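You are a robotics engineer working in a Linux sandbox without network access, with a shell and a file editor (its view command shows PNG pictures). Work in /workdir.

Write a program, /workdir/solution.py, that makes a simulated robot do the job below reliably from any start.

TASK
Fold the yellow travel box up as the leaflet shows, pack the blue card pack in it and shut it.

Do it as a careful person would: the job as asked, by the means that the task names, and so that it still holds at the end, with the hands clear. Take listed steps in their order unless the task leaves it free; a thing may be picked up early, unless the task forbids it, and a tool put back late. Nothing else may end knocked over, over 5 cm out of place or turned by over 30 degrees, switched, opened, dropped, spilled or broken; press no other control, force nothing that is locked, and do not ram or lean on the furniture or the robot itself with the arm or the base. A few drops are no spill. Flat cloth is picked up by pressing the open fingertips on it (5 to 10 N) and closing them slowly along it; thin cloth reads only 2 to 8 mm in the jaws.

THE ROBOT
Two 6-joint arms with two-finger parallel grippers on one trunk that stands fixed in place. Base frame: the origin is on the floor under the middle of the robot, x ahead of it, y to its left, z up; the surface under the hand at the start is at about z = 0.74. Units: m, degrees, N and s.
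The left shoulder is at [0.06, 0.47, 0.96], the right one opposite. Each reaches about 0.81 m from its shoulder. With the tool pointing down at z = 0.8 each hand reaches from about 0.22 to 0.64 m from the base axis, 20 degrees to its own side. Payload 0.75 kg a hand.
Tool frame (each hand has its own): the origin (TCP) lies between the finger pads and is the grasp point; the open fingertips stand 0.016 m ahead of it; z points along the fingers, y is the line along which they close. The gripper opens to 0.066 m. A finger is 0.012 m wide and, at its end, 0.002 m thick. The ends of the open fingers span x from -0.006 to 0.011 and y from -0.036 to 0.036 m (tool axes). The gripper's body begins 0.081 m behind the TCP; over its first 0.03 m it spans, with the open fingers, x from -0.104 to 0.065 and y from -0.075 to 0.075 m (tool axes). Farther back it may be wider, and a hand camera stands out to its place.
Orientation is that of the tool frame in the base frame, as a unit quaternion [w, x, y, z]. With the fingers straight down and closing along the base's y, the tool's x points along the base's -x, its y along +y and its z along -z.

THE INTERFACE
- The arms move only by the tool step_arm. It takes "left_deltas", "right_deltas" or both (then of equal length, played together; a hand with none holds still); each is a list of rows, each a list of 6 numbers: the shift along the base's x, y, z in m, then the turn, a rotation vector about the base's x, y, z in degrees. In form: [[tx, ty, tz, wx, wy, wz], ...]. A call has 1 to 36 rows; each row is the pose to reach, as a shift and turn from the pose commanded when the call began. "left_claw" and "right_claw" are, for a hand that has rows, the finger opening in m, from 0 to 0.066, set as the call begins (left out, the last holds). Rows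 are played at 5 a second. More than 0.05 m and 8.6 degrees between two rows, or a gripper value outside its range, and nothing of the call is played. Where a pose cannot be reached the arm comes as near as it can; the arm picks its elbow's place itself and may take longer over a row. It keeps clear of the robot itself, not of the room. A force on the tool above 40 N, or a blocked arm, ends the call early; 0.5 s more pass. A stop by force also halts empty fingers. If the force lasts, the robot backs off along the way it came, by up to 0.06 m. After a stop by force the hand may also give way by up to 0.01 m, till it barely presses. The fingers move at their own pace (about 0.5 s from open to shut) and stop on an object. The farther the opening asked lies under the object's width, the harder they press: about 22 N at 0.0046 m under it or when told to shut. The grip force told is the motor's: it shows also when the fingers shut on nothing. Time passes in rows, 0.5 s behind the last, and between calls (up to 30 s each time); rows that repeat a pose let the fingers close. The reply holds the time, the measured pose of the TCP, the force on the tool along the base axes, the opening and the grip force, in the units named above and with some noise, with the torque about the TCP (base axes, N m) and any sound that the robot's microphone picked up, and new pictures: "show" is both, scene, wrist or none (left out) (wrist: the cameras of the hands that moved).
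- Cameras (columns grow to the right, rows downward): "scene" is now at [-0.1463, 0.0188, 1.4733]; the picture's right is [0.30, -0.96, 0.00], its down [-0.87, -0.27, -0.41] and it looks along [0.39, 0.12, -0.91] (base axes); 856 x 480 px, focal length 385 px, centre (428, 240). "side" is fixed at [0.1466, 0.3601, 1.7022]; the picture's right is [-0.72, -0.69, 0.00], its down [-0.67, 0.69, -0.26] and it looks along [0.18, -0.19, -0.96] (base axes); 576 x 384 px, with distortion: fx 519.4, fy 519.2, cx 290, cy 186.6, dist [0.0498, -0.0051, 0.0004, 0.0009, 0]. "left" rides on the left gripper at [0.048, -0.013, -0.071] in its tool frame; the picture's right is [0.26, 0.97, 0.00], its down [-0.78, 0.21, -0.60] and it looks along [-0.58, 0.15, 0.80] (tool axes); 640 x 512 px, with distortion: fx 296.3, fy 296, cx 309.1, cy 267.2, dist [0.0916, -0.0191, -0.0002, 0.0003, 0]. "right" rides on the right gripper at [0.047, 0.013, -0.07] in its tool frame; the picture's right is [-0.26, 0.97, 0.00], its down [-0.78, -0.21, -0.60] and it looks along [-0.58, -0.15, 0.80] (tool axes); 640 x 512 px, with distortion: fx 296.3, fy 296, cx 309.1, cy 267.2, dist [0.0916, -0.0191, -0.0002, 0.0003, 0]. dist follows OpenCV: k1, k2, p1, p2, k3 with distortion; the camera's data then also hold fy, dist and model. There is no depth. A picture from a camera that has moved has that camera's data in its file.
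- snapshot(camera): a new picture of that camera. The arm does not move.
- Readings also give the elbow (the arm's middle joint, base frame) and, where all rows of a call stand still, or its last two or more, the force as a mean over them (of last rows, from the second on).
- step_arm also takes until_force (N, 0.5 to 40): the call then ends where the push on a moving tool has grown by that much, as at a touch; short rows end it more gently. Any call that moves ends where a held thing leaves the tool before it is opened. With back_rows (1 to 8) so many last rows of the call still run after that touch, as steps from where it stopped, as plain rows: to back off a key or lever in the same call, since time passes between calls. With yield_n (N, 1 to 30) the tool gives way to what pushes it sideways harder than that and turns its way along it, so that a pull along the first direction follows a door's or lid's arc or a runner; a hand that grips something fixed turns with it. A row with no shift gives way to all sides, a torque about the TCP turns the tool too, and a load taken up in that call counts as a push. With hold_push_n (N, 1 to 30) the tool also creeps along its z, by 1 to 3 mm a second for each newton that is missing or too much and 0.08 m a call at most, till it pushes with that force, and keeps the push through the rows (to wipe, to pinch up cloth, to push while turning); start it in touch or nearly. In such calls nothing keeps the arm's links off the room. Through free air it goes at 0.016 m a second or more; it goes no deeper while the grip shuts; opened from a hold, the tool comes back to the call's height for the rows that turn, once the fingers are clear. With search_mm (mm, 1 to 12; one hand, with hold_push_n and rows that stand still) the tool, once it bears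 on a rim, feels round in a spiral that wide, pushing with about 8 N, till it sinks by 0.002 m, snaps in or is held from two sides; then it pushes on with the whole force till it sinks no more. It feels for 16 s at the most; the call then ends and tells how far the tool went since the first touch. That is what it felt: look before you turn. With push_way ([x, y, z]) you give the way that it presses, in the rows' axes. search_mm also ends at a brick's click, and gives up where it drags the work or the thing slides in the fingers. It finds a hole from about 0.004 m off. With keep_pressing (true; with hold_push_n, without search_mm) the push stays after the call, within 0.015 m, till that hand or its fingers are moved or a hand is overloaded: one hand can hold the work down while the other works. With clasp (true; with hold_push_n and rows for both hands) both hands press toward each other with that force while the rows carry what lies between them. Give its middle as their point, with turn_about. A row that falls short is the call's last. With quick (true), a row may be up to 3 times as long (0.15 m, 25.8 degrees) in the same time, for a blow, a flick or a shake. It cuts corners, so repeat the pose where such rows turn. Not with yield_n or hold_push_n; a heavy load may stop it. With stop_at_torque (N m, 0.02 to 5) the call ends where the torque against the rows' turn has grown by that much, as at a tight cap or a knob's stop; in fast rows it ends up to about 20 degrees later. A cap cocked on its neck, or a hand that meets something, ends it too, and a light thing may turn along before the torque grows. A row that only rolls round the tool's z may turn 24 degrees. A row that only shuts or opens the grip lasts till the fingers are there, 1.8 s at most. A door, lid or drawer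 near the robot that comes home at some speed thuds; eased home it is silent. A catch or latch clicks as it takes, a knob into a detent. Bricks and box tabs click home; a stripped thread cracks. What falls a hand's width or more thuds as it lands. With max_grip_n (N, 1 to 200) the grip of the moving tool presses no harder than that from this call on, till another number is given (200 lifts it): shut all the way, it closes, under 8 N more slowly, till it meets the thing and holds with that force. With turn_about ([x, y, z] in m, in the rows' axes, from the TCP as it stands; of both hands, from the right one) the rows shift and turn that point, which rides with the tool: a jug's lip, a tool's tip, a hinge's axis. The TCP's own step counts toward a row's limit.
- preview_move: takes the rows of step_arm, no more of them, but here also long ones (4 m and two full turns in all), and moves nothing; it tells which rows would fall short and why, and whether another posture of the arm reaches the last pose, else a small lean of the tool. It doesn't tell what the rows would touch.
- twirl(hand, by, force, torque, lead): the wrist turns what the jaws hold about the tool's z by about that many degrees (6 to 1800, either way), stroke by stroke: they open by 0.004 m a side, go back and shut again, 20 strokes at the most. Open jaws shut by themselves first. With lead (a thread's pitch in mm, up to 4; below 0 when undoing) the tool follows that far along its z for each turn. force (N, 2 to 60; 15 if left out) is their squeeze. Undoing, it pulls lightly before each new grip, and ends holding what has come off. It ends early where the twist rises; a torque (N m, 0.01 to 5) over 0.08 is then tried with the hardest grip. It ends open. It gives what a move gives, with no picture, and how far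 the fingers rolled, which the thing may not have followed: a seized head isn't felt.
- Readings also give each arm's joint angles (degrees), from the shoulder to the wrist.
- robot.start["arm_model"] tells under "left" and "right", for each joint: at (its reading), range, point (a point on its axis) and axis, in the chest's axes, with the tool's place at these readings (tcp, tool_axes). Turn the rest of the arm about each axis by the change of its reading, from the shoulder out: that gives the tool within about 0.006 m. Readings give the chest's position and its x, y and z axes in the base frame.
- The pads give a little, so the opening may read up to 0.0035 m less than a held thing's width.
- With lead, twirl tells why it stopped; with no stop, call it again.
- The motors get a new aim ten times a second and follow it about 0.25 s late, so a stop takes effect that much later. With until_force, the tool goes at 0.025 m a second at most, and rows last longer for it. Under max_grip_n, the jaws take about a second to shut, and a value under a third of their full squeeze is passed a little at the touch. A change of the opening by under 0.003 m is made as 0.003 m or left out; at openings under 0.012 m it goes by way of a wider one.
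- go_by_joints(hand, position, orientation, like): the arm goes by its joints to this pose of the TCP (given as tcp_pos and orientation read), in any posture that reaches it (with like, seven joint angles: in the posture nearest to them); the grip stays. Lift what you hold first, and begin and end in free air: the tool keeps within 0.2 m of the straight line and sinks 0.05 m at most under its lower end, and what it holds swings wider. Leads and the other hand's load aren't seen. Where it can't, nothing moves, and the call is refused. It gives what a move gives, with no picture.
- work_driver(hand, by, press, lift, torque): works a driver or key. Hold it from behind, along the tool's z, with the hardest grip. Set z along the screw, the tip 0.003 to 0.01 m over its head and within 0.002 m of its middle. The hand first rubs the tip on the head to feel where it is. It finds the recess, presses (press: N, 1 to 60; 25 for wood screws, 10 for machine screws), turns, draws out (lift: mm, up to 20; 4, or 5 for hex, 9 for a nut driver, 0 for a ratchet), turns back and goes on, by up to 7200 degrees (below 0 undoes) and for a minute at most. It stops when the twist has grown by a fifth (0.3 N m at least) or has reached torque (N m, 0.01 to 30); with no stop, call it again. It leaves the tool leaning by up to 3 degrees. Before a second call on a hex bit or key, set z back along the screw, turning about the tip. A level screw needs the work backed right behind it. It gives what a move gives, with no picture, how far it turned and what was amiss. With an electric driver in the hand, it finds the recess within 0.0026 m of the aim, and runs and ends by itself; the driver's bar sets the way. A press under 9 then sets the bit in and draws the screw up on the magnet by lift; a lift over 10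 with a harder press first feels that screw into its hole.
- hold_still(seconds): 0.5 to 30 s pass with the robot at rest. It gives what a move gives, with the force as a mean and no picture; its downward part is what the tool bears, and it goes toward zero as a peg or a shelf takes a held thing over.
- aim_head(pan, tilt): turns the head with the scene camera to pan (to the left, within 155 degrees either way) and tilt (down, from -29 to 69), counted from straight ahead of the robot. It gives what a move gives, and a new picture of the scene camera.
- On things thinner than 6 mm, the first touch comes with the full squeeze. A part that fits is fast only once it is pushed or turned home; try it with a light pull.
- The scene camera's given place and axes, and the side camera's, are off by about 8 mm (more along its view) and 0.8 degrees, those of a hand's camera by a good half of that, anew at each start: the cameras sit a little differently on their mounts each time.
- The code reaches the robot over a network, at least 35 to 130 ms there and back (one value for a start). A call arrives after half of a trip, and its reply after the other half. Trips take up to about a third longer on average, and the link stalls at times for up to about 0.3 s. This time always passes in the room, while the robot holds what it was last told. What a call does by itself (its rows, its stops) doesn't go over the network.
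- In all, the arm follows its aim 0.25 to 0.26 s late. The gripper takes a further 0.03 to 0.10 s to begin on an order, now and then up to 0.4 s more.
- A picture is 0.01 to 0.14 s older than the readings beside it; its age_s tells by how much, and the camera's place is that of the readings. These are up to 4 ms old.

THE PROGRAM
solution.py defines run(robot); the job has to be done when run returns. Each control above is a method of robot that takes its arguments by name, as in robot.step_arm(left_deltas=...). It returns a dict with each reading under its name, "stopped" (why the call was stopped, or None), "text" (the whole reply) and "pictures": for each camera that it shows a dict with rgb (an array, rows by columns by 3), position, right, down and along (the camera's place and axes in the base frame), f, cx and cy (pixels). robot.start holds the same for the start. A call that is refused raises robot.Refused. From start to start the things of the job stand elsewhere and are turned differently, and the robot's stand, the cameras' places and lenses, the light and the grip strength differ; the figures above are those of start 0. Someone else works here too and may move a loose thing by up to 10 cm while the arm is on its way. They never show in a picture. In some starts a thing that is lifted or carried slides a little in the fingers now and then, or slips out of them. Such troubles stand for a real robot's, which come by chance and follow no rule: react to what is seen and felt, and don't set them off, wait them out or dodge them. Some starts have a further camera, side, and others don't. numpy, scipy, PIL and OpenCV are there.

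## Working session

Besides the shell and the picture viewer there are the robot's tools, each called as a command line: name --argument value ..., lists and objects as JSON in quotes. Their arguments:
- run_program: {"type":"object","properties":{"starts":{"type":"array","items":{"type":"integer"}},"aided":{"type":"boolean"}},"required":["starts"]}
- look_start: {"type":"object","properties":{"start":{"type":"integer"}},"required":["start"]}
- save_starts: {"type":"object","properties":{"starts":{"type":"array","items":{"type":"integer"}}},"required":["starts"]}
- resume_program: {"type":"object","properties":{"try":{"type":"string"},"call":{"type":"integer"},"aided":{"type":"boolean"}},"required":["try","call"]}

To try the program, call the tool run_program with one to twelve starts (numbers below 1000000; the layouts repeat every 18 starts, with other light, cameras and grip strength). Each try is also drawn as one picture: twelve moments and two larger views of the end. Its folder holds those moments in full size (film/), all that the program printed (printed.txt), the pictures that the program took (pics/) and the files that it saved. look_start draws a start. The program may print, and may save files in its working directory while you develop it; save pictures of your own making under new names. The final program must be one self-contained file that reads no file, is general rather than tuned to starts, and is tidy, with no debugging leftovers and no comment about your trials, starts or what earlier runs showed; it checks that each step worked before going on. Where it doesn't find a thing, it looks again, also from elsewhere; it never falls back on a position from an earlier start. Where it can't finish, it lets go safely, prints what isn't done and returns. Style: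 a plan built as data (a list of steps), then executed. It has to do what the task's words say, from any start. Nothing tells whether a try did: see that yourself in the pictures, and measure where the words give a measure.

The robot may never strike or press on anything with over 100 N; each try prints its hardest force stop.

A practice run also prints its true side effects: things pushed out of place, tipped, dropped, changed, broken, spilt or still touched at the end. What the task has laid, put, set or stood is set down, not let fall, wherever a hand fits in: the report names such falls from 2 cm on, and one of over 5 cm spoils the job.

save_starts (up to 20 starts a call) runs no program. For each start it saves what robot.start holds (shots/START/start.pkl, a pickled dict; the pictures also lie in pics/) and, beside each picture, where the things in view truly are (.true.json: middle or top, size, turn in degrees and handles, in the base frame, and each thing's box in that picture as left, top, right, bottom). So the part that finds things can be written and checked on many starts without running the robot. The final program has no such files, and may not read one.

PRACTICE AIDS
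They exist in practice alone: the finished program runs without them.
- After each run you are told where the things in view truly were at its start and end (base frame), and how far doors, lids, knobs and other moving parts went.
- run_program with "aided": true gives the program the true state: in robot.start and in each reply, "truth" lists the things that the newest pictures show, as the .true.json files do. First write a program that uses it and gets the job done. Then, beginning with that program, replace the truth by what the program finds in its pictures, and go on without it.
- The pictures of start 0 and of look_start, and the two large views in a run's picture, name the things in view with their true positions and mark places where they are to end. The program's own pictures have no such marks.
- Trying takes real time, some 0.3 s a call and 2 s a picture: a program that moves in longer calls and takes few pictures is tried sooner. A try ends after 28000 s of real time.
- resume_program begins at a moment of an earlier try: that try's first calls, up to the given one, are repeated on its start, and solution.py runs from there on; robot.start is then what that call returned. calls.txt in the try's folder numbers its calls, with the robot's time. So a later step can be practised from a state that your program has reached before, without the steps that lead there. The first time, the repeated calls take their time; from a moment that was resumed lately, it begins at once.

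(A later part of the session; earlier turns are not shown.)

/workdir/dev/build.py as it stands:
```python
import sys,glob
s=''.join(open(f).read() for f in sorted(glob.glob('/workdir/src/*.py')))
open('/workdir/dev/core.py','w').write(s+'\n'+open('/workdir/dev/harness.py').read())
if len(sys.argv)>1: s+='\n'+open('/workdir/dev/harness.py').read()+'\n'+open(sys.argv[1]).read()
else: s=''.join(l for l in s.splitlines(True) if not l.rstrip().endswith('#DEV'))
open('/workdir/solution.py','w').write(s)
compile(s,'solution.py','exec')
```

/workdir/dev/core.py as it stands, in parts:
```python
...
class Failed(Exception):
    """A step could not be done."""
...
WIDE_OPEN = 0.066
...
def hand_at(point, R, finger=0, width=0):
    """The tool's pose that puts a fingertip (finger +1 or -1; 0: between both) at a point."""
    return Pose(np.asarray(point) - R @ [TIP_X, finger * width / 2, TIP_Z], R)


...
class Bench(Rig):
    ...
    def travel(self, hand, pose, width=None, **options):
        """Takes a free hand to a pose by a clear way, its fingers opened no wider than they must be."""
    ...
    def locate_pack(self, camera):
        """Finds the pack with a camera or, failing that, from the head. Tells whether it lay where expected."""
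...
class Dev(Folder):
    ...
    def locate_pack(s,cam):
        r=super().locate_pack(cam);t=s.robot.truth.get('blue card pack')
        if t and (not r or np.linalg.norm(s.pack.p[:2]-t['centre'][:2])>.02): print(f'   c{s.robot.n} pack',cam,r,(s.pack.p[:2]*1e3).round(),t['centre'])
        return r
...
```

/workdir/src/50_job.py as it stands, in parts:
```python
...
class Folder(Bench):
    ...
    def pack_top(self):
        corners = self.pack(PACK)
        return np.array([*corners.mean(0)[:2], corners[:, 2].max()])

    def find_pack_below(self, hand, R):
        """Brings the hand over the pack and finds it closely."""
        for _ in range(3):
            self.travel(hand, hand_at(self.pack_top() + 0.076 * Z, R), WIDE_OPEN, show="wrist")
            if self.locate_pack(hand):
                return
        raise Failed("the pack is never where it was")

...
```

resume_program --try "108_start217" --call 286 --aided true

```text
start 217: the program ran to its end; ended at 1729 s after 312 calls; force stops 0; side effects: none; picture: runs/124_start217/film.png
truly, at the start (base frame, m): yellow travel box middle [0.344, 0.162, 0.741], turned -84.0 degrees; blue card pack middle [0.366, -0.159, 0.752], turned -93.0 degrees; yellow travel box inside top [0.348, 0.162, 0.742], turned -84.0 degrees; yellow travel box left back ear middle [0.41, 0.282, 0.741], turned to 0.0 degrees (shut 90.0, open 0.0); yellow travel box left lid wing middle [0.493, 0.277, 0.741], turned to 0.0 degrees (shut 90.0, open 0.0); yellow travel box left wall top middle [0.329, 0.301, 0.741], turned to 0.0 degrees (shut 90.0, open 0.0); yellow travel box left outer wall middle [0.332, 0.275, 0.741], turned to -0.0 degrees (shut 90.0, open 0.0); yellow travel box left inner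 wall middle [0.326, 0.326, 0.741], turned to 0.0 degrees (shut 90.0, open 0.0); yellow travel box back wall middle [0.423, 0.17, 0.741], turned to -0.0 degrees (shut 90.0, open 0.0); yellow travel box lid middle [0.501, 0.178, 0.741], turned to -0.0 degrees (shut 90.0, open 0.0); yellow travel box right front ear middle [0.278, 0.041, 0.741], turned to -0.0 degrees (shut 90.0, open 0.0); yellow travel box left front ear middle [0.254, 0.265, 0.741], turned to -0.0 degrees (shut 90.0, open 0.0); yellow travel box right inner wall middle [0.361, -0.003, 0.741], turned to 0.0 degrees (shut 90.0, open 0.0); yellow travel box right wall top middle [0.358, 0.022, 0.741], turned to 0.0 degrees (shut 90.0, open 0.0); yellow travel box right outer wall middle [0.355, 0.048, 0.741], turned to 0.0 degrees (shut 90.0, open 0.0); yellow travel box tuck flap middle [0.576, 0.185, 0.741], turned to -0.0 degrees (shut 90.0, open 0.0)
truly, at the end (base frame, m): yellow travel box middle [0.358, 0.025, 0.741], turned -91.0 degrees; blue card pack middle [0.35, 0.013, 0.779], turned -91.0 degrees; yellow travel box inside top [0.362, 0.025, 0.742], turned -91.0 degrees; yellow travel box left lid wing middle [0.434, 0.123, 0.843], turned to 16.4 degrees (shut 90.0, open 0.0); yellow travel box left wall top middle [0.359, 0.114, 0.788], turned to 88.3 degrees (shut 90.0, open 0.0); yellow travel box left outer wall middle [0.359, 0.116, 0.765], turned to 89.5 degrees (shut 90.0, open 0.0); yellow travel box left inner wall middle [0.359, 0.112, 0.765], turned to 92.2 degrees (shut 90.0, open 0.0); yellow travel box right lid wing middle [0.436, -0.075, 0.841], turned to 0.1 degrees (shut 90.0, open 0.0); yellow travel box right wall top middle [0.357, -0.063, 0.788], turned to 87.6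 degrees (shut 90.0, open 0.0); yellow travel box right outer wall middle [0.357, -0.066, 0.765], turned to 89.4 degrees (shut 90.0, open 0.0); yellow travel box right inner wall middle [0.357, -0.06, 0.765], turned to 91.5 degrees (shut 90.0, open 0.0); yellow travel box tuck flap middle [0.466, 0.024, 0.908], turned to 0.1 degrees (shut 90.0, open 0.0); yellow travel box lid middle [0.436, 0.024, 0.838], turned to -22.6 degrees (shut 90.0, open 0.0); yellow travel box front wall middle [0.302, 0.026, 0.764], turned to 89.4 degrees (shut 90.0, open 0.0); yellow travel box back wall middle [0.414, 0.025, 0.765], turned to 89.4 degrees (shut 90.0, open 0.0)
truly, parts that move: yellow travel box left back ear turns from 90 (shut) to 0 (open) degrees: 0 at the start, 0 to 0 on the way, 0 at the end; yellow travel box left lid wing turns from 90 (shut) to 0 (open) degrees: 0 at the start, 0 to 16.4 on the way, 16.4 at the end; yellow travel box left wall top turns from 90 (shut) to 0 (open) degrees: 0 at the start, 0 to 88.3 on the way, 88.3 at the end; yellow travel box left outer wall turns from 90 (shut) to 0 (open) degrees: -0 at the start, -0 to 89.5 on the way, 89.5 at the end; yellow travel box left inner wall turns from 90 (shut) to 0 (open) degrees: 0 at the start, 0 to 92.2 on the way, 92.2 at the end; yellow travel box back wall turns from 90 (shut) to 0 (open) degrees: -0 at the start, -0 to 89.4 on the way, 89.4 at the end; yellow travel box lid turns from 90 (shut) to 0 (open) degrees: -0 at the start, -22.6 to -0 on the way, -22.6 at the end; yellow travel box right front ear turns from 90 (shut) to 0 (open) degrees: -0 at the start, -0 to 89.5 on the way, 89.5 at the end
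0.35, 0.013, 0.779]
   c544 pack right False [349.  18.] [0.35, 0.013, 0.779]
Trying to make room round the pack: the pack is never where it was.
Going on, though the robot could not quite make room round the pack.
   recovered: pack [-13. -12.  36.] true (array([-12., -17.,  38.]), -1.0, 90) box 358 25 -1 lid=-23 li=92 lw=16 ri=92
   c547 pack right False [348.  17.] [0.35, 0.013, 0.779]
   c550 pack right False [348.  17.] [0.35, 0.013, 0.779]
   c553 pack right False [348.  17.] [0.35, 0.013, 0.779]
Trying to put the pack in the box: the pack is never where it was.
   recovered: pack [-13. -12.  36.] true (array([-12., -17.,  38.]), -1.0, 90) box 358 25 -1 lid=-23 li=92 lw=16 ri=92
   c556 pack right False [348.  17.] [0.35, 0.013, 0.779]
   c559 pack right False [347.  17.] [0.35, 0.013, 0.779]
   c562 pack right False [348.  17.] [0.35, 0.013, 0.779]
Trying to make room round the pack: the pack is never where it was.
   recovered: pack [-14. -12.  36.] true (array([-12., -17.,  38.]), -1.0, 90) box 358 25 -1 lid=-23 li=92 lw=16 ri=92
   c565 pack right False [349.  17.] [0.35, 0.013, 0.779]
   c568 pack right False [347.  17.] [0.35, 0.013, 0.779]
   c571 pack right False [348.  17.] [0.35, 0.013, 0.779]
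Trying to make room round the pack: the pack is never where it was.
   recovered: pack [-15. -12.  36.] true (array([-12., -17.,  38.]), -1.0, 90) box 358 25 -1 lid=-23 li=92 lw=16 ri=92
   c574 pack right False [349.  17.] [0.35, 0.013, 0.779]
   c577 pack right False [348.  17.] [0.35, 0.013, 0.779]
   c580 pack right False [349.  17.] [0.35, 0.013, 0.779]
Trying to make room round the pack: the pack is never where it was.
   recovered: pack [-14. -12.  36.] true (array([-12., -17.,  38.]), -1.0, 90) box 358 25 -1 lid=-23 li=92 lw=16 ri=92
   c583 pack right False [348.  17.] [0.35, 0.013, 0.779]
   c586 pack right False [349.  17.] [0.35, 0.013, 0.779]
   c589 pack right False [348.  17.] [0.35, 0.013, 0.779]
Trying to make room round the pack: the pack is never where it was.
Going on, though the robot could not quite make room round the pack.
   recovered: pack [-13. -12.  36.] true (array([-12., -17.,  38.]), -1.0, 90) box 358 25 -1 lid=-23 li=92 lw=16 ri=92
   c592 pack right False [349.  18.] [0.35, 0.013, 0.779]
   c595 pack right False [348.  17.] [0.35, 0.013, 0.779]
   c598 pack right False [347.  18.] [0.35, 0.013, 0.779]
Trying to put the pack in the box: the pack is never where it was.
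GAVE UP the robot could not put the pack in the box
```

```bash
cd /workdir; sed -n 1,202p src/50_job.py
```

```text
# ---------------------------------------------------------------- the job

@dataclass
class Spot:
    """A place for the box, unless the leaflet would leave less than a gap there, or less room from the box's middle."""
    x: float
    y: float
    gap: float = 0.027
    room: float = 0


NEAR_SPOT = Spot(0.335, 0.06)
BACK_SPOT = Spot(0.4, 0.03, gap=0.072)
FRONT_SPOT = Spot(0.4, 0.03)
WALL_SPOT = Spot(0.4, 0.03, room=0.168)
CLOSE_SPOT = Spot(0.358, 0.03)
PACK_SPOT = np.array([0.43, -0.29])


def pack_way(*stages):
    """The pack's poses in the box's frame, stage by stage, from its places (v, w in mm)."""
    return [[Pose(np.array([-2, v, w]) * MM) for v, w in stage] for stage in stages]


CARRY_IN = pack_way([(-200, 15)], [(-140, 62)], [(-52, 62), (-40, 48), (0, 36)])
CARRY_WITHIN = pack_way([(0, 15)])


@dataclass
class Flap:
    """A flap to be lifted by an edge. The tables go by its crease's angle."""
    crease: str
    edge: tuple
    out: float
    torque: float
    holds: Holds
    lean: dict
    back: dict
    squeeze: dict
    slide: float = 0
    rub: tuple = ()
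    steer: float = 0
    depth: float = 16
    lowest: float = -1
    stirs: dict = field(default_factory=dict)
    width: float = WIDE_OPEN

    def stop(self, angle, flip, lean=None, shift=(0, 0, 0), back=None):
        """The hand's pose and push with the edge swung up by an angle."""
        def table(values):
            return np.interp(angle, list(values), list(values.values()))

        panel, out = PANELS[self.crease], bearing(self.out)
        swing = about(panel.pivot, panel.axis * angle * DEG)
        edge = np.array([*self.edge, 0]) * MM
        lean = (table(self.lean) if lean is None else lean) * DEG
        along, inside = -np.sin(lean) * out - np.cos(lean) * Z, swing.R @ Z
        outward = unit(np.cross(along, swing.R @ np.cross(Z, out)))
        face = along - 0.09 * outward
        face = unit(face - max(0, face @ inside) * inside)
        face = face * -np.sign(face @ swing.R @ out)
        tip = swing(edge + shift) + (table(self.back) if back is None else back) * MM * face
        tip[2] = max(tip[2], self.lowest * MM)
        lever = np.linalg.norm(np.cross(panel.axis, edge - panel.pivot))
        push = self.torque / lever * np.clip(0.25 + angle / 16, 0, 1) * Z - table(self.squeeze) * out
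        return hand_at(tip, pointing(along, flip * outward), flip, self.width), swing.R @ push


@dataclass
class Sweep:
    """A panel to be led round by closed fingers. Spots (mm) and tilts (heading, lean, toward) go from flat to bent."""
    crease: str
    angle: float
    force: float
    spots: list
    tilts: list
    holds: Holds
    dwell: float = 15
    rest: float = 0.6
    stirs: dict = field(default_factory=dict)

    def between(self, values, degrees):
        return np.array([np.interp(degrees, np.linspace(0, self.angle, len(values)), each)
                         for each in np.transpose(values)])

    def spot(self, degrees):
        return np.array([*self.between(self.spots, degrees), 0]) * MM

    def stop(self, belief, degrees, side, variant, push):
        """The pose in which the fingers just touch the panel at an angle, and their push."""
        heading, lean, toward = self.between(self.tilts, degrees) + variant
        poses = fold(belief.frame(), belief.angles() | {self.crease: degrees * DEG})
        pose = hand_at(poses[self.crease](self.spot(degrees)),
                       belief.frame().R @ attitude(heading * side, lean, toward * side))
        normal, depth = poses[self.crease].R[:, 2], 0
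        for name in (name for name in moved_by(self.crease) if poses[name].R[:, 2] @ normal > 0.7):
            local = (poses[name].inverse() @ pose)(CLOSED_FINGERS)
            depth = local[BLANK.label(local) == NAMES.index(name), 2].max(initial=depth)
        pose = Pose(pose.p - (depth + CARD / 2) * normal, pose.R)
        return raised(pose, max(0, belief.frame().p[2] + 3 * MM - pose(CLOSED_FINGERS)[:, 2].min())), push * normal


@dataclass
class Twist:
    """A panel to be pinched at a spot (mm) and led through some sets of angles, the last of which it is to rest at."""
    panel: str
    spot: tuple
    slants: tuple
    path: list
    push: tuple
    holds: Holds
    dwell: float = 15

    def stops(self, belief, grip, first, last, push=0):
        """The hand's poses from one set of angles to another."""
        angles = [belief.angles() | {name: angle * DEG for name, angle in each.items()} for each in (first, last)]
        count = 2 + int(max(abs(angles[1][name] - angles[0][name]) for name in CREASES) / (12 * DEG))
        stages = [{name: np.interp(share, (0, 1), [each[name] for each in angles]) for name in CREASES}
                  for share in np.linspace(0, 1, count)]
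        frame = belief.frame()
        return [(fold(frame, stage)[self.panel] @ grip, push * frame.R @ self.push) for stage in stages]


class Folder(Bench):
    """The robot's skills with this box."""

    def recover(self, creases):
        """After a mishap: backs off, finds the box again, and measures the creases that were being worked."""
        self.withdraw()
        if not self.fit_box(self.picture("scene"), 5 * MM):
            self.locate_box(np.arange(-60, 61, 5))
        for crease in creases:
            self.measure("right" if crease.startswith("right") else "left", crease, self.belief.angle(crease)[0])
        if not self.packed:
            with suppress(Failed):
                self.locate_pack("scene")

    def survey(self):
        for hand in HANDS:
            self.jump(hand, parking(hand))
        self.leaflet = find_leaflet(self.belief, self.locate_box(np.arange(-180, 180, 4)))
        self.locate_pack("scene")
        self.calibrate_roughly()
        self.leaflet = find_leaflet(self.belief, self.picture("scene"))
        self.locate_pack("scene")

    def calibrate_roughly(self):
        for hand in HANDS:
            side, frame = SIDE[hand], self.belief.frame()
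            spots = [hand_at(frame.p + [0.03, side * away, 0.15], attitude(-20 * side, lean, 100 * side))
                     for away, lean in ((0.05, 10), (0.1, 20), (0.15, 30), (0.2, 35))]
            room = Room(self.surroundings(), self.body(other(hand)))
            pose = self.choose(hand, [(k * MM, [spot], spot) for k, spot in enumerate(spots)], WIDE_OPEN, room)
            self.travel(hand, pose, WIDE_OPEN, show="wrist")
            view = self.picture(hand)
            self.belief.fit(view, self.belief.finger_edges)
            if not self.fit_box(view, 0):
                raise Failed("the box is not where it was")
            self.park(hand)

    def calibrate(self):
        for hand in HANDS:
            side = SIDE[hand]
            for point, R in (((-10, 130, 70), attitude(-90 * side, 25, 80 * side)),
                             ((40, 120, 60), attitude(0, 35, 80 * side)),
                             ((0, 130, 70), attitude(-170 * side, 10, 90 * side))):
                self.travel(hand, self.belief.frame() @ hand_at(np.array(point) * [1, side, 1] * MM, R), WIDE_OPEN,
                            show="wrist")
                self.look(hand, 0)

    def pack_top(self):
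        corners = self.pack(PACK)
        return np.array([*corners.mean(0)[:2], corners[:, 2].max()])

    def find_pack_below(self, hand, R):
        """Brings the hand over the pack and finds it closely."""
        for _ in range(3):
            self.travel(hand, hand_at(self.pack_top() + 0.076 * Z, R), WIDE_OPEN, show="wrist")
            if self.locate_pack(hand):
                return
        raise Failed("the pack is never where it was")

    def clear_pack(self):
        hand, R = "right", attitude(30, 10, -90)
        self.find_pack_below(hand, R)
        top = self.pack_top()
        self.slide_pack(hand, hand_at(top, R), hand_at([*PACK_SPOT, top[2]], R))

    def slide_pack(self, hand, start, end):
        """Slides the pack under the closed fingers, from one pose of the hand to another."""
        self.move({hand: [raised(start, 0.03)]}, grip={hand: 0})
        rise, pull = self.touch_down({hand: start}, 6)[hand], 2 * unit(end.p - start.p) - 6 * Z
        if rise < -12 * MM:
            raise Failed("the fingers have missed the pack")
        self.move({hand: [(raised(start, rise), pull), (raised(end, rise), pull), (raised(end, rise), -4 * Z)]},
                  speed=0.06)
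        self.move({hand: [raised(end, 0.01), raised(end, 0.07)]})
        self.move({hand: [raised(end, 0.09)]}, grip={hand: WIDE_OPEN}, pause=2, show="wrist")
        self.locate_pack(hand)
```

```bash
cd /workdir; cat src/35_things.py; grep -n "def locate_pack" -B2 -A50 src/45_bench.py
```

```text
PACK = block((-37, 37), (-27, 27), (0, 24))
# How it may rest: flat, on a long side or on end.
STANCES = Pose(), Pose([0, 12 * MM, 27 * MM], turn(90 * DEG * X)), Pose([-12 * MM, 0, 37 * MM], turn(90 * DEG * Y))


def blue_patches(view):
    """The pixels of the largest blue patches, by ever stricter measures of blue."""
    for least in (0.03, 0.16, 0.3):
        blue = cv2.morphologyEx(np.uint8((view.blue > least) & (view.bright > 25)), cv2.MORPH_OPEN, np.ones((3, 3)))
        _, labels, stats, _ = cv2.connectedComponentsWithStats(blue)
        for k in 1 + np.argsort(-stats[1:, cv2.CC_STAT_AREA])[:8]:
            if np.percentile(view.blue[labels == k], 90) > 0.2:
                yield np.argwhere(labels == k)[:, ::-1]


def find_pack(belief, view, stance):
    """How well the pack's shape fits on the table (up to 1), and the pose of its underside there."""
    camera = belief.camera(view)[0]
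    best = (0, None)
    for patch in blue_patches(view):
        middle = patch.mean(0)
        ray = view.rays(camera, middle)
        place = camera.p + ray * (TABLE_Z + 0.02 - camera.p[2]) / min(ray[2], -0.1)
        size = 0.07 * view.focal[0] / np.linalg.norm(place - camera.p)
        if not 0.15 < len(patch) / size ** 2 < 2 or not 0.1 < place[0] < 0.8 or abs(place[1]) > 0.6:
            continue
        zoom = 60 / size
        pixels = middle + np.stack(np.meshgrid(*[np.arange(-80, 80) / zoom] * 2), -1)
        tone = sample(view.blue, pixels)
        ground = max(np.median(tone), np.percentile(sample(view.blue, patch), 75) - 0.7)
        evidence = np.clip((tone - ground - 0.2) / 0.1, -1, 1)
        _, labels = cv2.connectedComponents(np.uint8(evidence > 0))
        cells = np.argwhere(labels == 1 + np.bincount(labels.ravel(), minlength=2)[1:].argmax())
        if len(cells) < 500:
            continue
        cv2.fillConvexPoly(evidence, cv2.convexHull(np.int32(cells[:, ::-1])), 1)
        evidence *= belief.in_sight(view, pixels)
        outside = np.maximum(evidence, 0).sum()

        def misfit(x):
            corners = view.project(camera, Pose([*x[:2], TABLE_Z], turn(x[2] * 20 * Z))(stance(PACK)))
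            outline = cv2.convexHull(np.int32(16 * (corners - pixels[0, 0]) * zoom))
            shape = cv2.fillConvexPoly(np.zeros((160, 160), np.uint8), outline, 255, cv2.LINE_AA, 4)
            return -(shape * evidence).sum() / 255 / max(outside, 0.7 * shape.sum() / 255)

        for yaw in np.arange(-60, 91, 30) * DEG:
            first = np.array([*place[:2], yaw / 20])
            fit = minimize(misfit, first, method="Nelder-Mead", options={
                "initial_simplex": first + np.vstack([np.zeros(3), 6 * MM * np.eye(3)]), "xatol": 1e-4})
            if -fit.fun > best[0]:
                best = (-fit.fun, Pose([*fit.x[:2], TABLE_Z], turn(np.arctan(np.tan(fit.x[2] * 20)) * Z)) @ stance)
    return best


def find_held_pack(belief, view, expected):
    """The same for the pack between the fingers, in which it may have slid down or along."""
    camera = belief.camera(view)[0]
    seen = belief.in_sight(view, np.moveaxis(np.mgrid[0:view.rgb.shape[0]:4, 0:view.rgb.shape[1]:4][::-1], 0, -1))

    def filled(pixels):
        outline = cv2.convexHull(np.int32(np.round(pixels / 4)))
        return seen & (cv2.fillConvexPoly(np.zeros(seen.shape, np.uint8), outline, 1) > 0)

    patches, best = [filled(patch) for patch in blue_patches(view)], (0, expected)
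    for along, down in product(range(-12, 13, 3), range(-3, 25, 3)):
        pose = expected @ Pose([along * MM, 0, -down * MM])
        whole, top = (filled(view.project(camera, pose(corners))) for corners in (PACK, PACK[1::2]))
        for patch in patches:
            score = 1 - ((top & ~patch) | (patch & ~whole)).sum() / max(1, top.sum())
            if score > best[0]:
                best = (score, pose)
    return best


def find_leaflet(belief, view):
    """Points along the foot of the white leaflet that stands beyond the blank."""
    pixels, grid, seen = table_map(view, belief.camera(view)[0], TABLE_Z, 4 * MM)
    blue, bright, yellow = (sample(image, pixels) for image in (view.blue, view.bright, view.yellow))
    table = seen & (yellow < 0.3) & (np.linalg.norm(grid - belief.frame()([0.1, 0, 0]), axis=-1) < 0.2)
    tone, light = np.median(blue[table]), np.median(bright[table])
    white = seen & (np.abs(blue - tone - 0.25) < 0.14) & (bright > 0.85 * light)
    white &= grid[..., 0] > belief.frame().p[0] + 0.15
    _, labels = cv2.connectedComponents(cv2.morphologyEx(np.uint8(white), cv2.MORPH_OPEN, np.ones((2, 2))))
    white &= (np.bincount(labels.ravel()) > 150)[labels] & (labels > 0)
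    columns = np.flatnonzero(white.any(0))
    return grid[white.argmax(0)[columns], columns]
242-        raise Failed("the box is not to be seen")
243-
244:    def locate_pack(self, camera):
245-        """Finds the pack with a camera or, failing that, from the head. Tells whether it lay where expected."""
246-        def views():
247-            yield self.picture(camera)
248-            for hand in HANDS:
249-                self.park(hand)
250-            yield from self.scenes()
251-
252-        for k, view in enumerate(views()):
253-            score, pose = max((find_pack(self.belief, view, stance) for stance in STANCES), key=lambda fit: fit[0])
254-            if score > 0.7:
255-                before, self.pack = self.pack, pose
256-                return k == 0 and before is not None and before.gap(pose)[0] < 0.03
257-        raise Failed("the pack is not to be seen")
258-
259-    def withdraw(self):
260-        """Gets both hands off the box, whatever they were doing, and parks them."""
261-        self.holder = None
262-        for hand, arm in self.arms.items():
263-            box = np.vstack([self.box(), self.belief.frame()(PANEL_CLOUDS["floor"])])
264-            if self.crowds(hand, box, 0.03) or self.aim(hand).p[2] < TABLE_Z + 0.05:
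265-                self.move({hand: [self.tool(hand)]}, grip={hand: max(arm.width, 0.014)}, pause=2, max_grip_n=200)
266-                for way_out in (drawn_back, raised):
267-                    with suppress(Failed):
268-                        self.move({hand: [way_out(self.aim(hand), 0.06)]}, speed=0.05)
269-                        break
270-        for hand in HANDS:
271-            try:
272-                self.park(hand)
273-            except Failed:
274-                with suppress(Failed):
275-                    self.move({hand: [raised(self.aim(hand), 0.08)]})
276-                self.jump(hand, parking(hand))
277-
278-    def let_go(self):
279-        """Lifts the hand that holds the box down."""
280-        hand, self.holder = self.holder, None
281-        if hand:
282-            here = self.aim(hand)
283-            self.move({hand: [raised(here, 2 * MM), drawn_back(raised(here, 12 * MM), 15 * MM)]}, speed=0.06)
284-
285-    def park(self, hand):
286-        if self.holder == hand:
287-            self.let_go()
288-        if self.aim(hand).gap(parking(hand))[0] > 0.03:
289-            self.travel(hand, parking(hand))
290-
291-    def holding(self, hand, spot):
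292-        return self.holder == hand and np.allclose(spot.p, self.held.p) and np.allclose(spot.R, self.held.R)
293-
294-    def pick_hold(self, hand, holds, arm, *clouds):
```

```bash
cd /workdir; python3 - <<'E'
import sys
sys.path.insert(0,'/workdir/dev');from sub import *
sub('src/50_job.py','''        """Brings the hand over the pack and finds it closely."""
        for _ in range(3):
            self.travel(hand, hand_at(self.pack_top() + 0.076 * Z, R), WIDE_OPEN, show="wrist")
            if self.locate_pack(hand):
                return
        raise Failed("the pack is never where it was")
''','''        """Brings the hand over the pack and finds it. Tells whether the hand's own camera did, and not the head's."""
        for _ in range(3):
            self.travel(hand, hand_at(self.pack_top() + 0.076 * Z, R), WIDE_OPEN, show="wrist")
            if self.locate_pack(hand):
                return True
        return False
''')
sub('src/50_job.py','''        self.find_pack_below(hand, R)
        top = self.pack_top()
''','''        if not self.find_pack_below(hand, R):
            raise Failed("the pack is never where it was")
        top = self.pack_top()
''')
E
{ echo "CK='108_start217/ck_26.pkl';CASES=[('stand',-12,-10,0)]"; cat dev/t_slips.py; } > dev/_t.py; python3 dev/build.py dev/_t.py
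```

```text
(no output)
```

resume_program --try "108_start217" --call 286 --aided true

```text
start 217: the program ran to its end; ended at 1046 s after 94 calls; force stops 0; side effects: none; picture: runs/125_start217/film.png
truly, at the start (base frame, m): yellow travel box middle [0.344, 0.162, 0.741], turned -84.0 degrees; blue card pack middle [0.366, -0.159, 0.752], turned -93.0 degrees; yellow travel box inside top [0.348, 0.162, 0.742], turned -84.0 degrees; yellow travel box left back ear middle [0.41, 0.282, 0.741], turned to 0.0 degrees (shut 90.0, open 0.0); yellow travel box left lid wing middle [0.493, 0.277, 0.741], turned to 0.0 degrees (shut 90.0, open 0.0); yellow travel box left wall top middle [0.329, 0.301, 0.741], turned to 0.0 degrees (shut 90.0, open 0.0); yellow travel box left outer wall middle [0.332, 0.275, 0.741], turned to -0.0 degrees (shut 90.0, open 0.0); yellow travel box left inner wall middle [0.326, 0.326, 0.741], turned to 0.0 degrees (shut 90.0, open 0.0); yellow travel box back wall middle [0.423, 0.17, 0.741], turned to -0.0 degrees (shut 90.0, open 0.0); yellow travel box lid middle [0.501, 0.178, 0.741], turned to -0.0 degrees (shut 90.0, open 0.0); yellow travel box right front ear middle [0.278, 0.041, 0.741], turned to -0.0 degrees (shut 90.0, open 0.0); yellow travel box left front ear middle [0.254, 0.265, 0.741], turned to -0.0 degrees (shut 90.0, open 0.0); yellow travel box right inner wall middle [0.361, -0.003, 0.741], turned to 0.0 degrees (shut 90.0, open 0.0); yellow travel box right wall top middle [0.358, 0.022, 0.741], turned to 0.0 degrees (shut 90.0, open 0.0); yellow travel box right outer wall middle [0.355, 0.048, 0.741], turned to 0.0 degrees (shut 90.0, open 0.0); yellow travel box tuck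 flap middle [0.576, 0.185, 0.741], turned to -0.0 degrees (shut 90.0, open 0.0)
truly, at the end (base frame, m): yellow travel box middle [0.34, 0.043, 0.741], turned -97.0 degrees; blue card pack middle [0.334, 0.038, 0.754], turned -97.0 degrees; yellow travel box inside top [0.344, 0.043, 0.742], turned -97.0 degrees; yellow travel box front wall middle [0.284, 0.05, 0.764], turned to 89.5 degrees (shut 90.0, open 0.0); yellow travel box right wall top middle [0.329, -0.045, 0.788], turned to 87.6 degrees (shut 90.0, open 0.0); yellow travel box lid middle [0.417, 0.034, 0.839], turned to -22.4 degrees (shut 90.0, open 0.0); yellow travel box left wall top middle [0.35, 0.132, 0.788], turned to 88.2 degrees (shut 90.0, open 0.0); yellow travel box back wall middle [0.396, 0.037, 0.765], turned to 89.4 degrees (shut 90.0, open 0.0); yellow travel box right inner wall middle [0.33, -0.042, 0.765], turned to 91.5 degrees (shut 90.0, open 0.0); yellow travel box right front ear middle [0.298, -0.041, 0.763], turned to 89.5 degrees (shut 90.0, open 0.0); yellow travel box right outer wall middle [0.329, -0.047, 0.765], turned to 89.4 degrees (shut 90.0, open 0.0); yellow travel box left inner wall middle [0.35, 0.129, 0.765], turned to 92.1 degrees (shut 90.0, open 0.0); yellow travel box left outer wall middle [0.351, 0.134, 0.765], turned to 89.5 degrees (shut 90.0, open 0.0); yellow travel box left back ear middle [0.382, 0.128, 0.763], turned to 89.5 degrees (shut 90.0, open 0.0); yellow travel box right lid wing middle [0.406, -0.065, 0.841], turned to 0.1 degrees (shut 90.0, open 0.0); yellow travel box left lid wing middle [0.426, 0.133, 0.843], turned to 16.4 degrees (shut 90.0, open 0.0)
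truly, parts that move: yellow travel box left back ear turns from 90 (shut) to 0 (open) degrees: 0 at the start, 0 to 89.5 on the way, 89.5 at the end; yellow travel box left lid wing turns from 90 (shut) to 0 (open) degrees: 0 at the start, 0 to 16.4 on the way, 16.4 at the end; yellow travel box left wall top turns from 90 (shut) to 0 (open) degrees: 0 at the start, 0 to 88.3 on the way, 88.2 at the end; yellow travel box left outer wall turns from 90 (shut) to 0 (open) degrees: -0 at the start, -0 to 89.5 on the way, 89.5 at the end; yellow travel box left inner wall turns from 90 (shut) to 0 (open) degrees: 0 at the start, 0 to 92.2 on the way, 92.1 at the end; yellow travel box back wall turns from 90 (shut) to 0 (open) degrees: -0 at the start, -0 to 89.4 on the way, 89.4 at the end; yellow travel box lid turns from 90 (shut) to 0 (open) degrees: -0 at the start, -22.6 to -0 on the way, -22.4 at the end; yellow travel box right front ear turns from 90 (shut) to 0 (open) degrees: -0 at the start, -0 to 89.5 on the way, 89.5 at the end
=== case ('stand', -12, -10, 0) c 286
   set down 63/-0.0 53/-2.6 51/+1.4 52/+1.2 52/+1.7
   stood (array([  37., -319.,   36.]), -4.0, 90)
   set down 114/+1.2 101/-3.3 92/-3.3 84/-3.0 75/-3.8 66/-3.6 57/-4.5 52/-1.3 52/+0.1 52/+0.1
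   c318 pack scene False [349.  15.] [0.35, 0.011, 0.779]
   recovered: pack [-14. -16.  36.] true (array([-12., -20.,  38.]), -1.0, 90) box 359 27 -1 lid=-23 li=92 lw=16 ri=92
   c321 pack right False [348.  16.] [0.35, 0.011, 0.779]
   c324 pack right False [348.  15.] [0.35, 0.011, 0.779]
   c327 pack right False [348.  15.] [0.35, 0.011, 0.779]
   c330 pack right False [348.  15.] [0.35, 0.011, 0.779]
   c333 pack right False [348.  15.] [0.35, 0.011, 0.779]
   c336 pack right False [348.  15.] [0.35, 0.011, 0.779]
   c347 pack right False [367.  15.] [0.363, 0.006, 0.754]
   c353 fit left 29 0.45 
   c363 pack right False [346.  48.] [0.347, 0.038, 0.754]
   set down 13/-5.5 3/-7.8 3/-0.6 3/+0.2 4/+1.1
  done x3 laid True (array([-8., -9., 13.]), -7.0, 180) box 340 43 -7 lid=-22 li=92 lw=16 ri=92
```

```bash
cd /workdir; cp -r src src_v10; python3 dev/wrap.py; python3 dev/build.py; awk 'length>120' solution.py; wc solution.py; grep -n "DEV\|truth\|open(" solution.py; python3 -m pyflakes solution.py 2>&1 | head; cp solution.py final_v3.py
```

```text
  2257  13741 114842 solution.py
python3.13: No module named pyflakes
```

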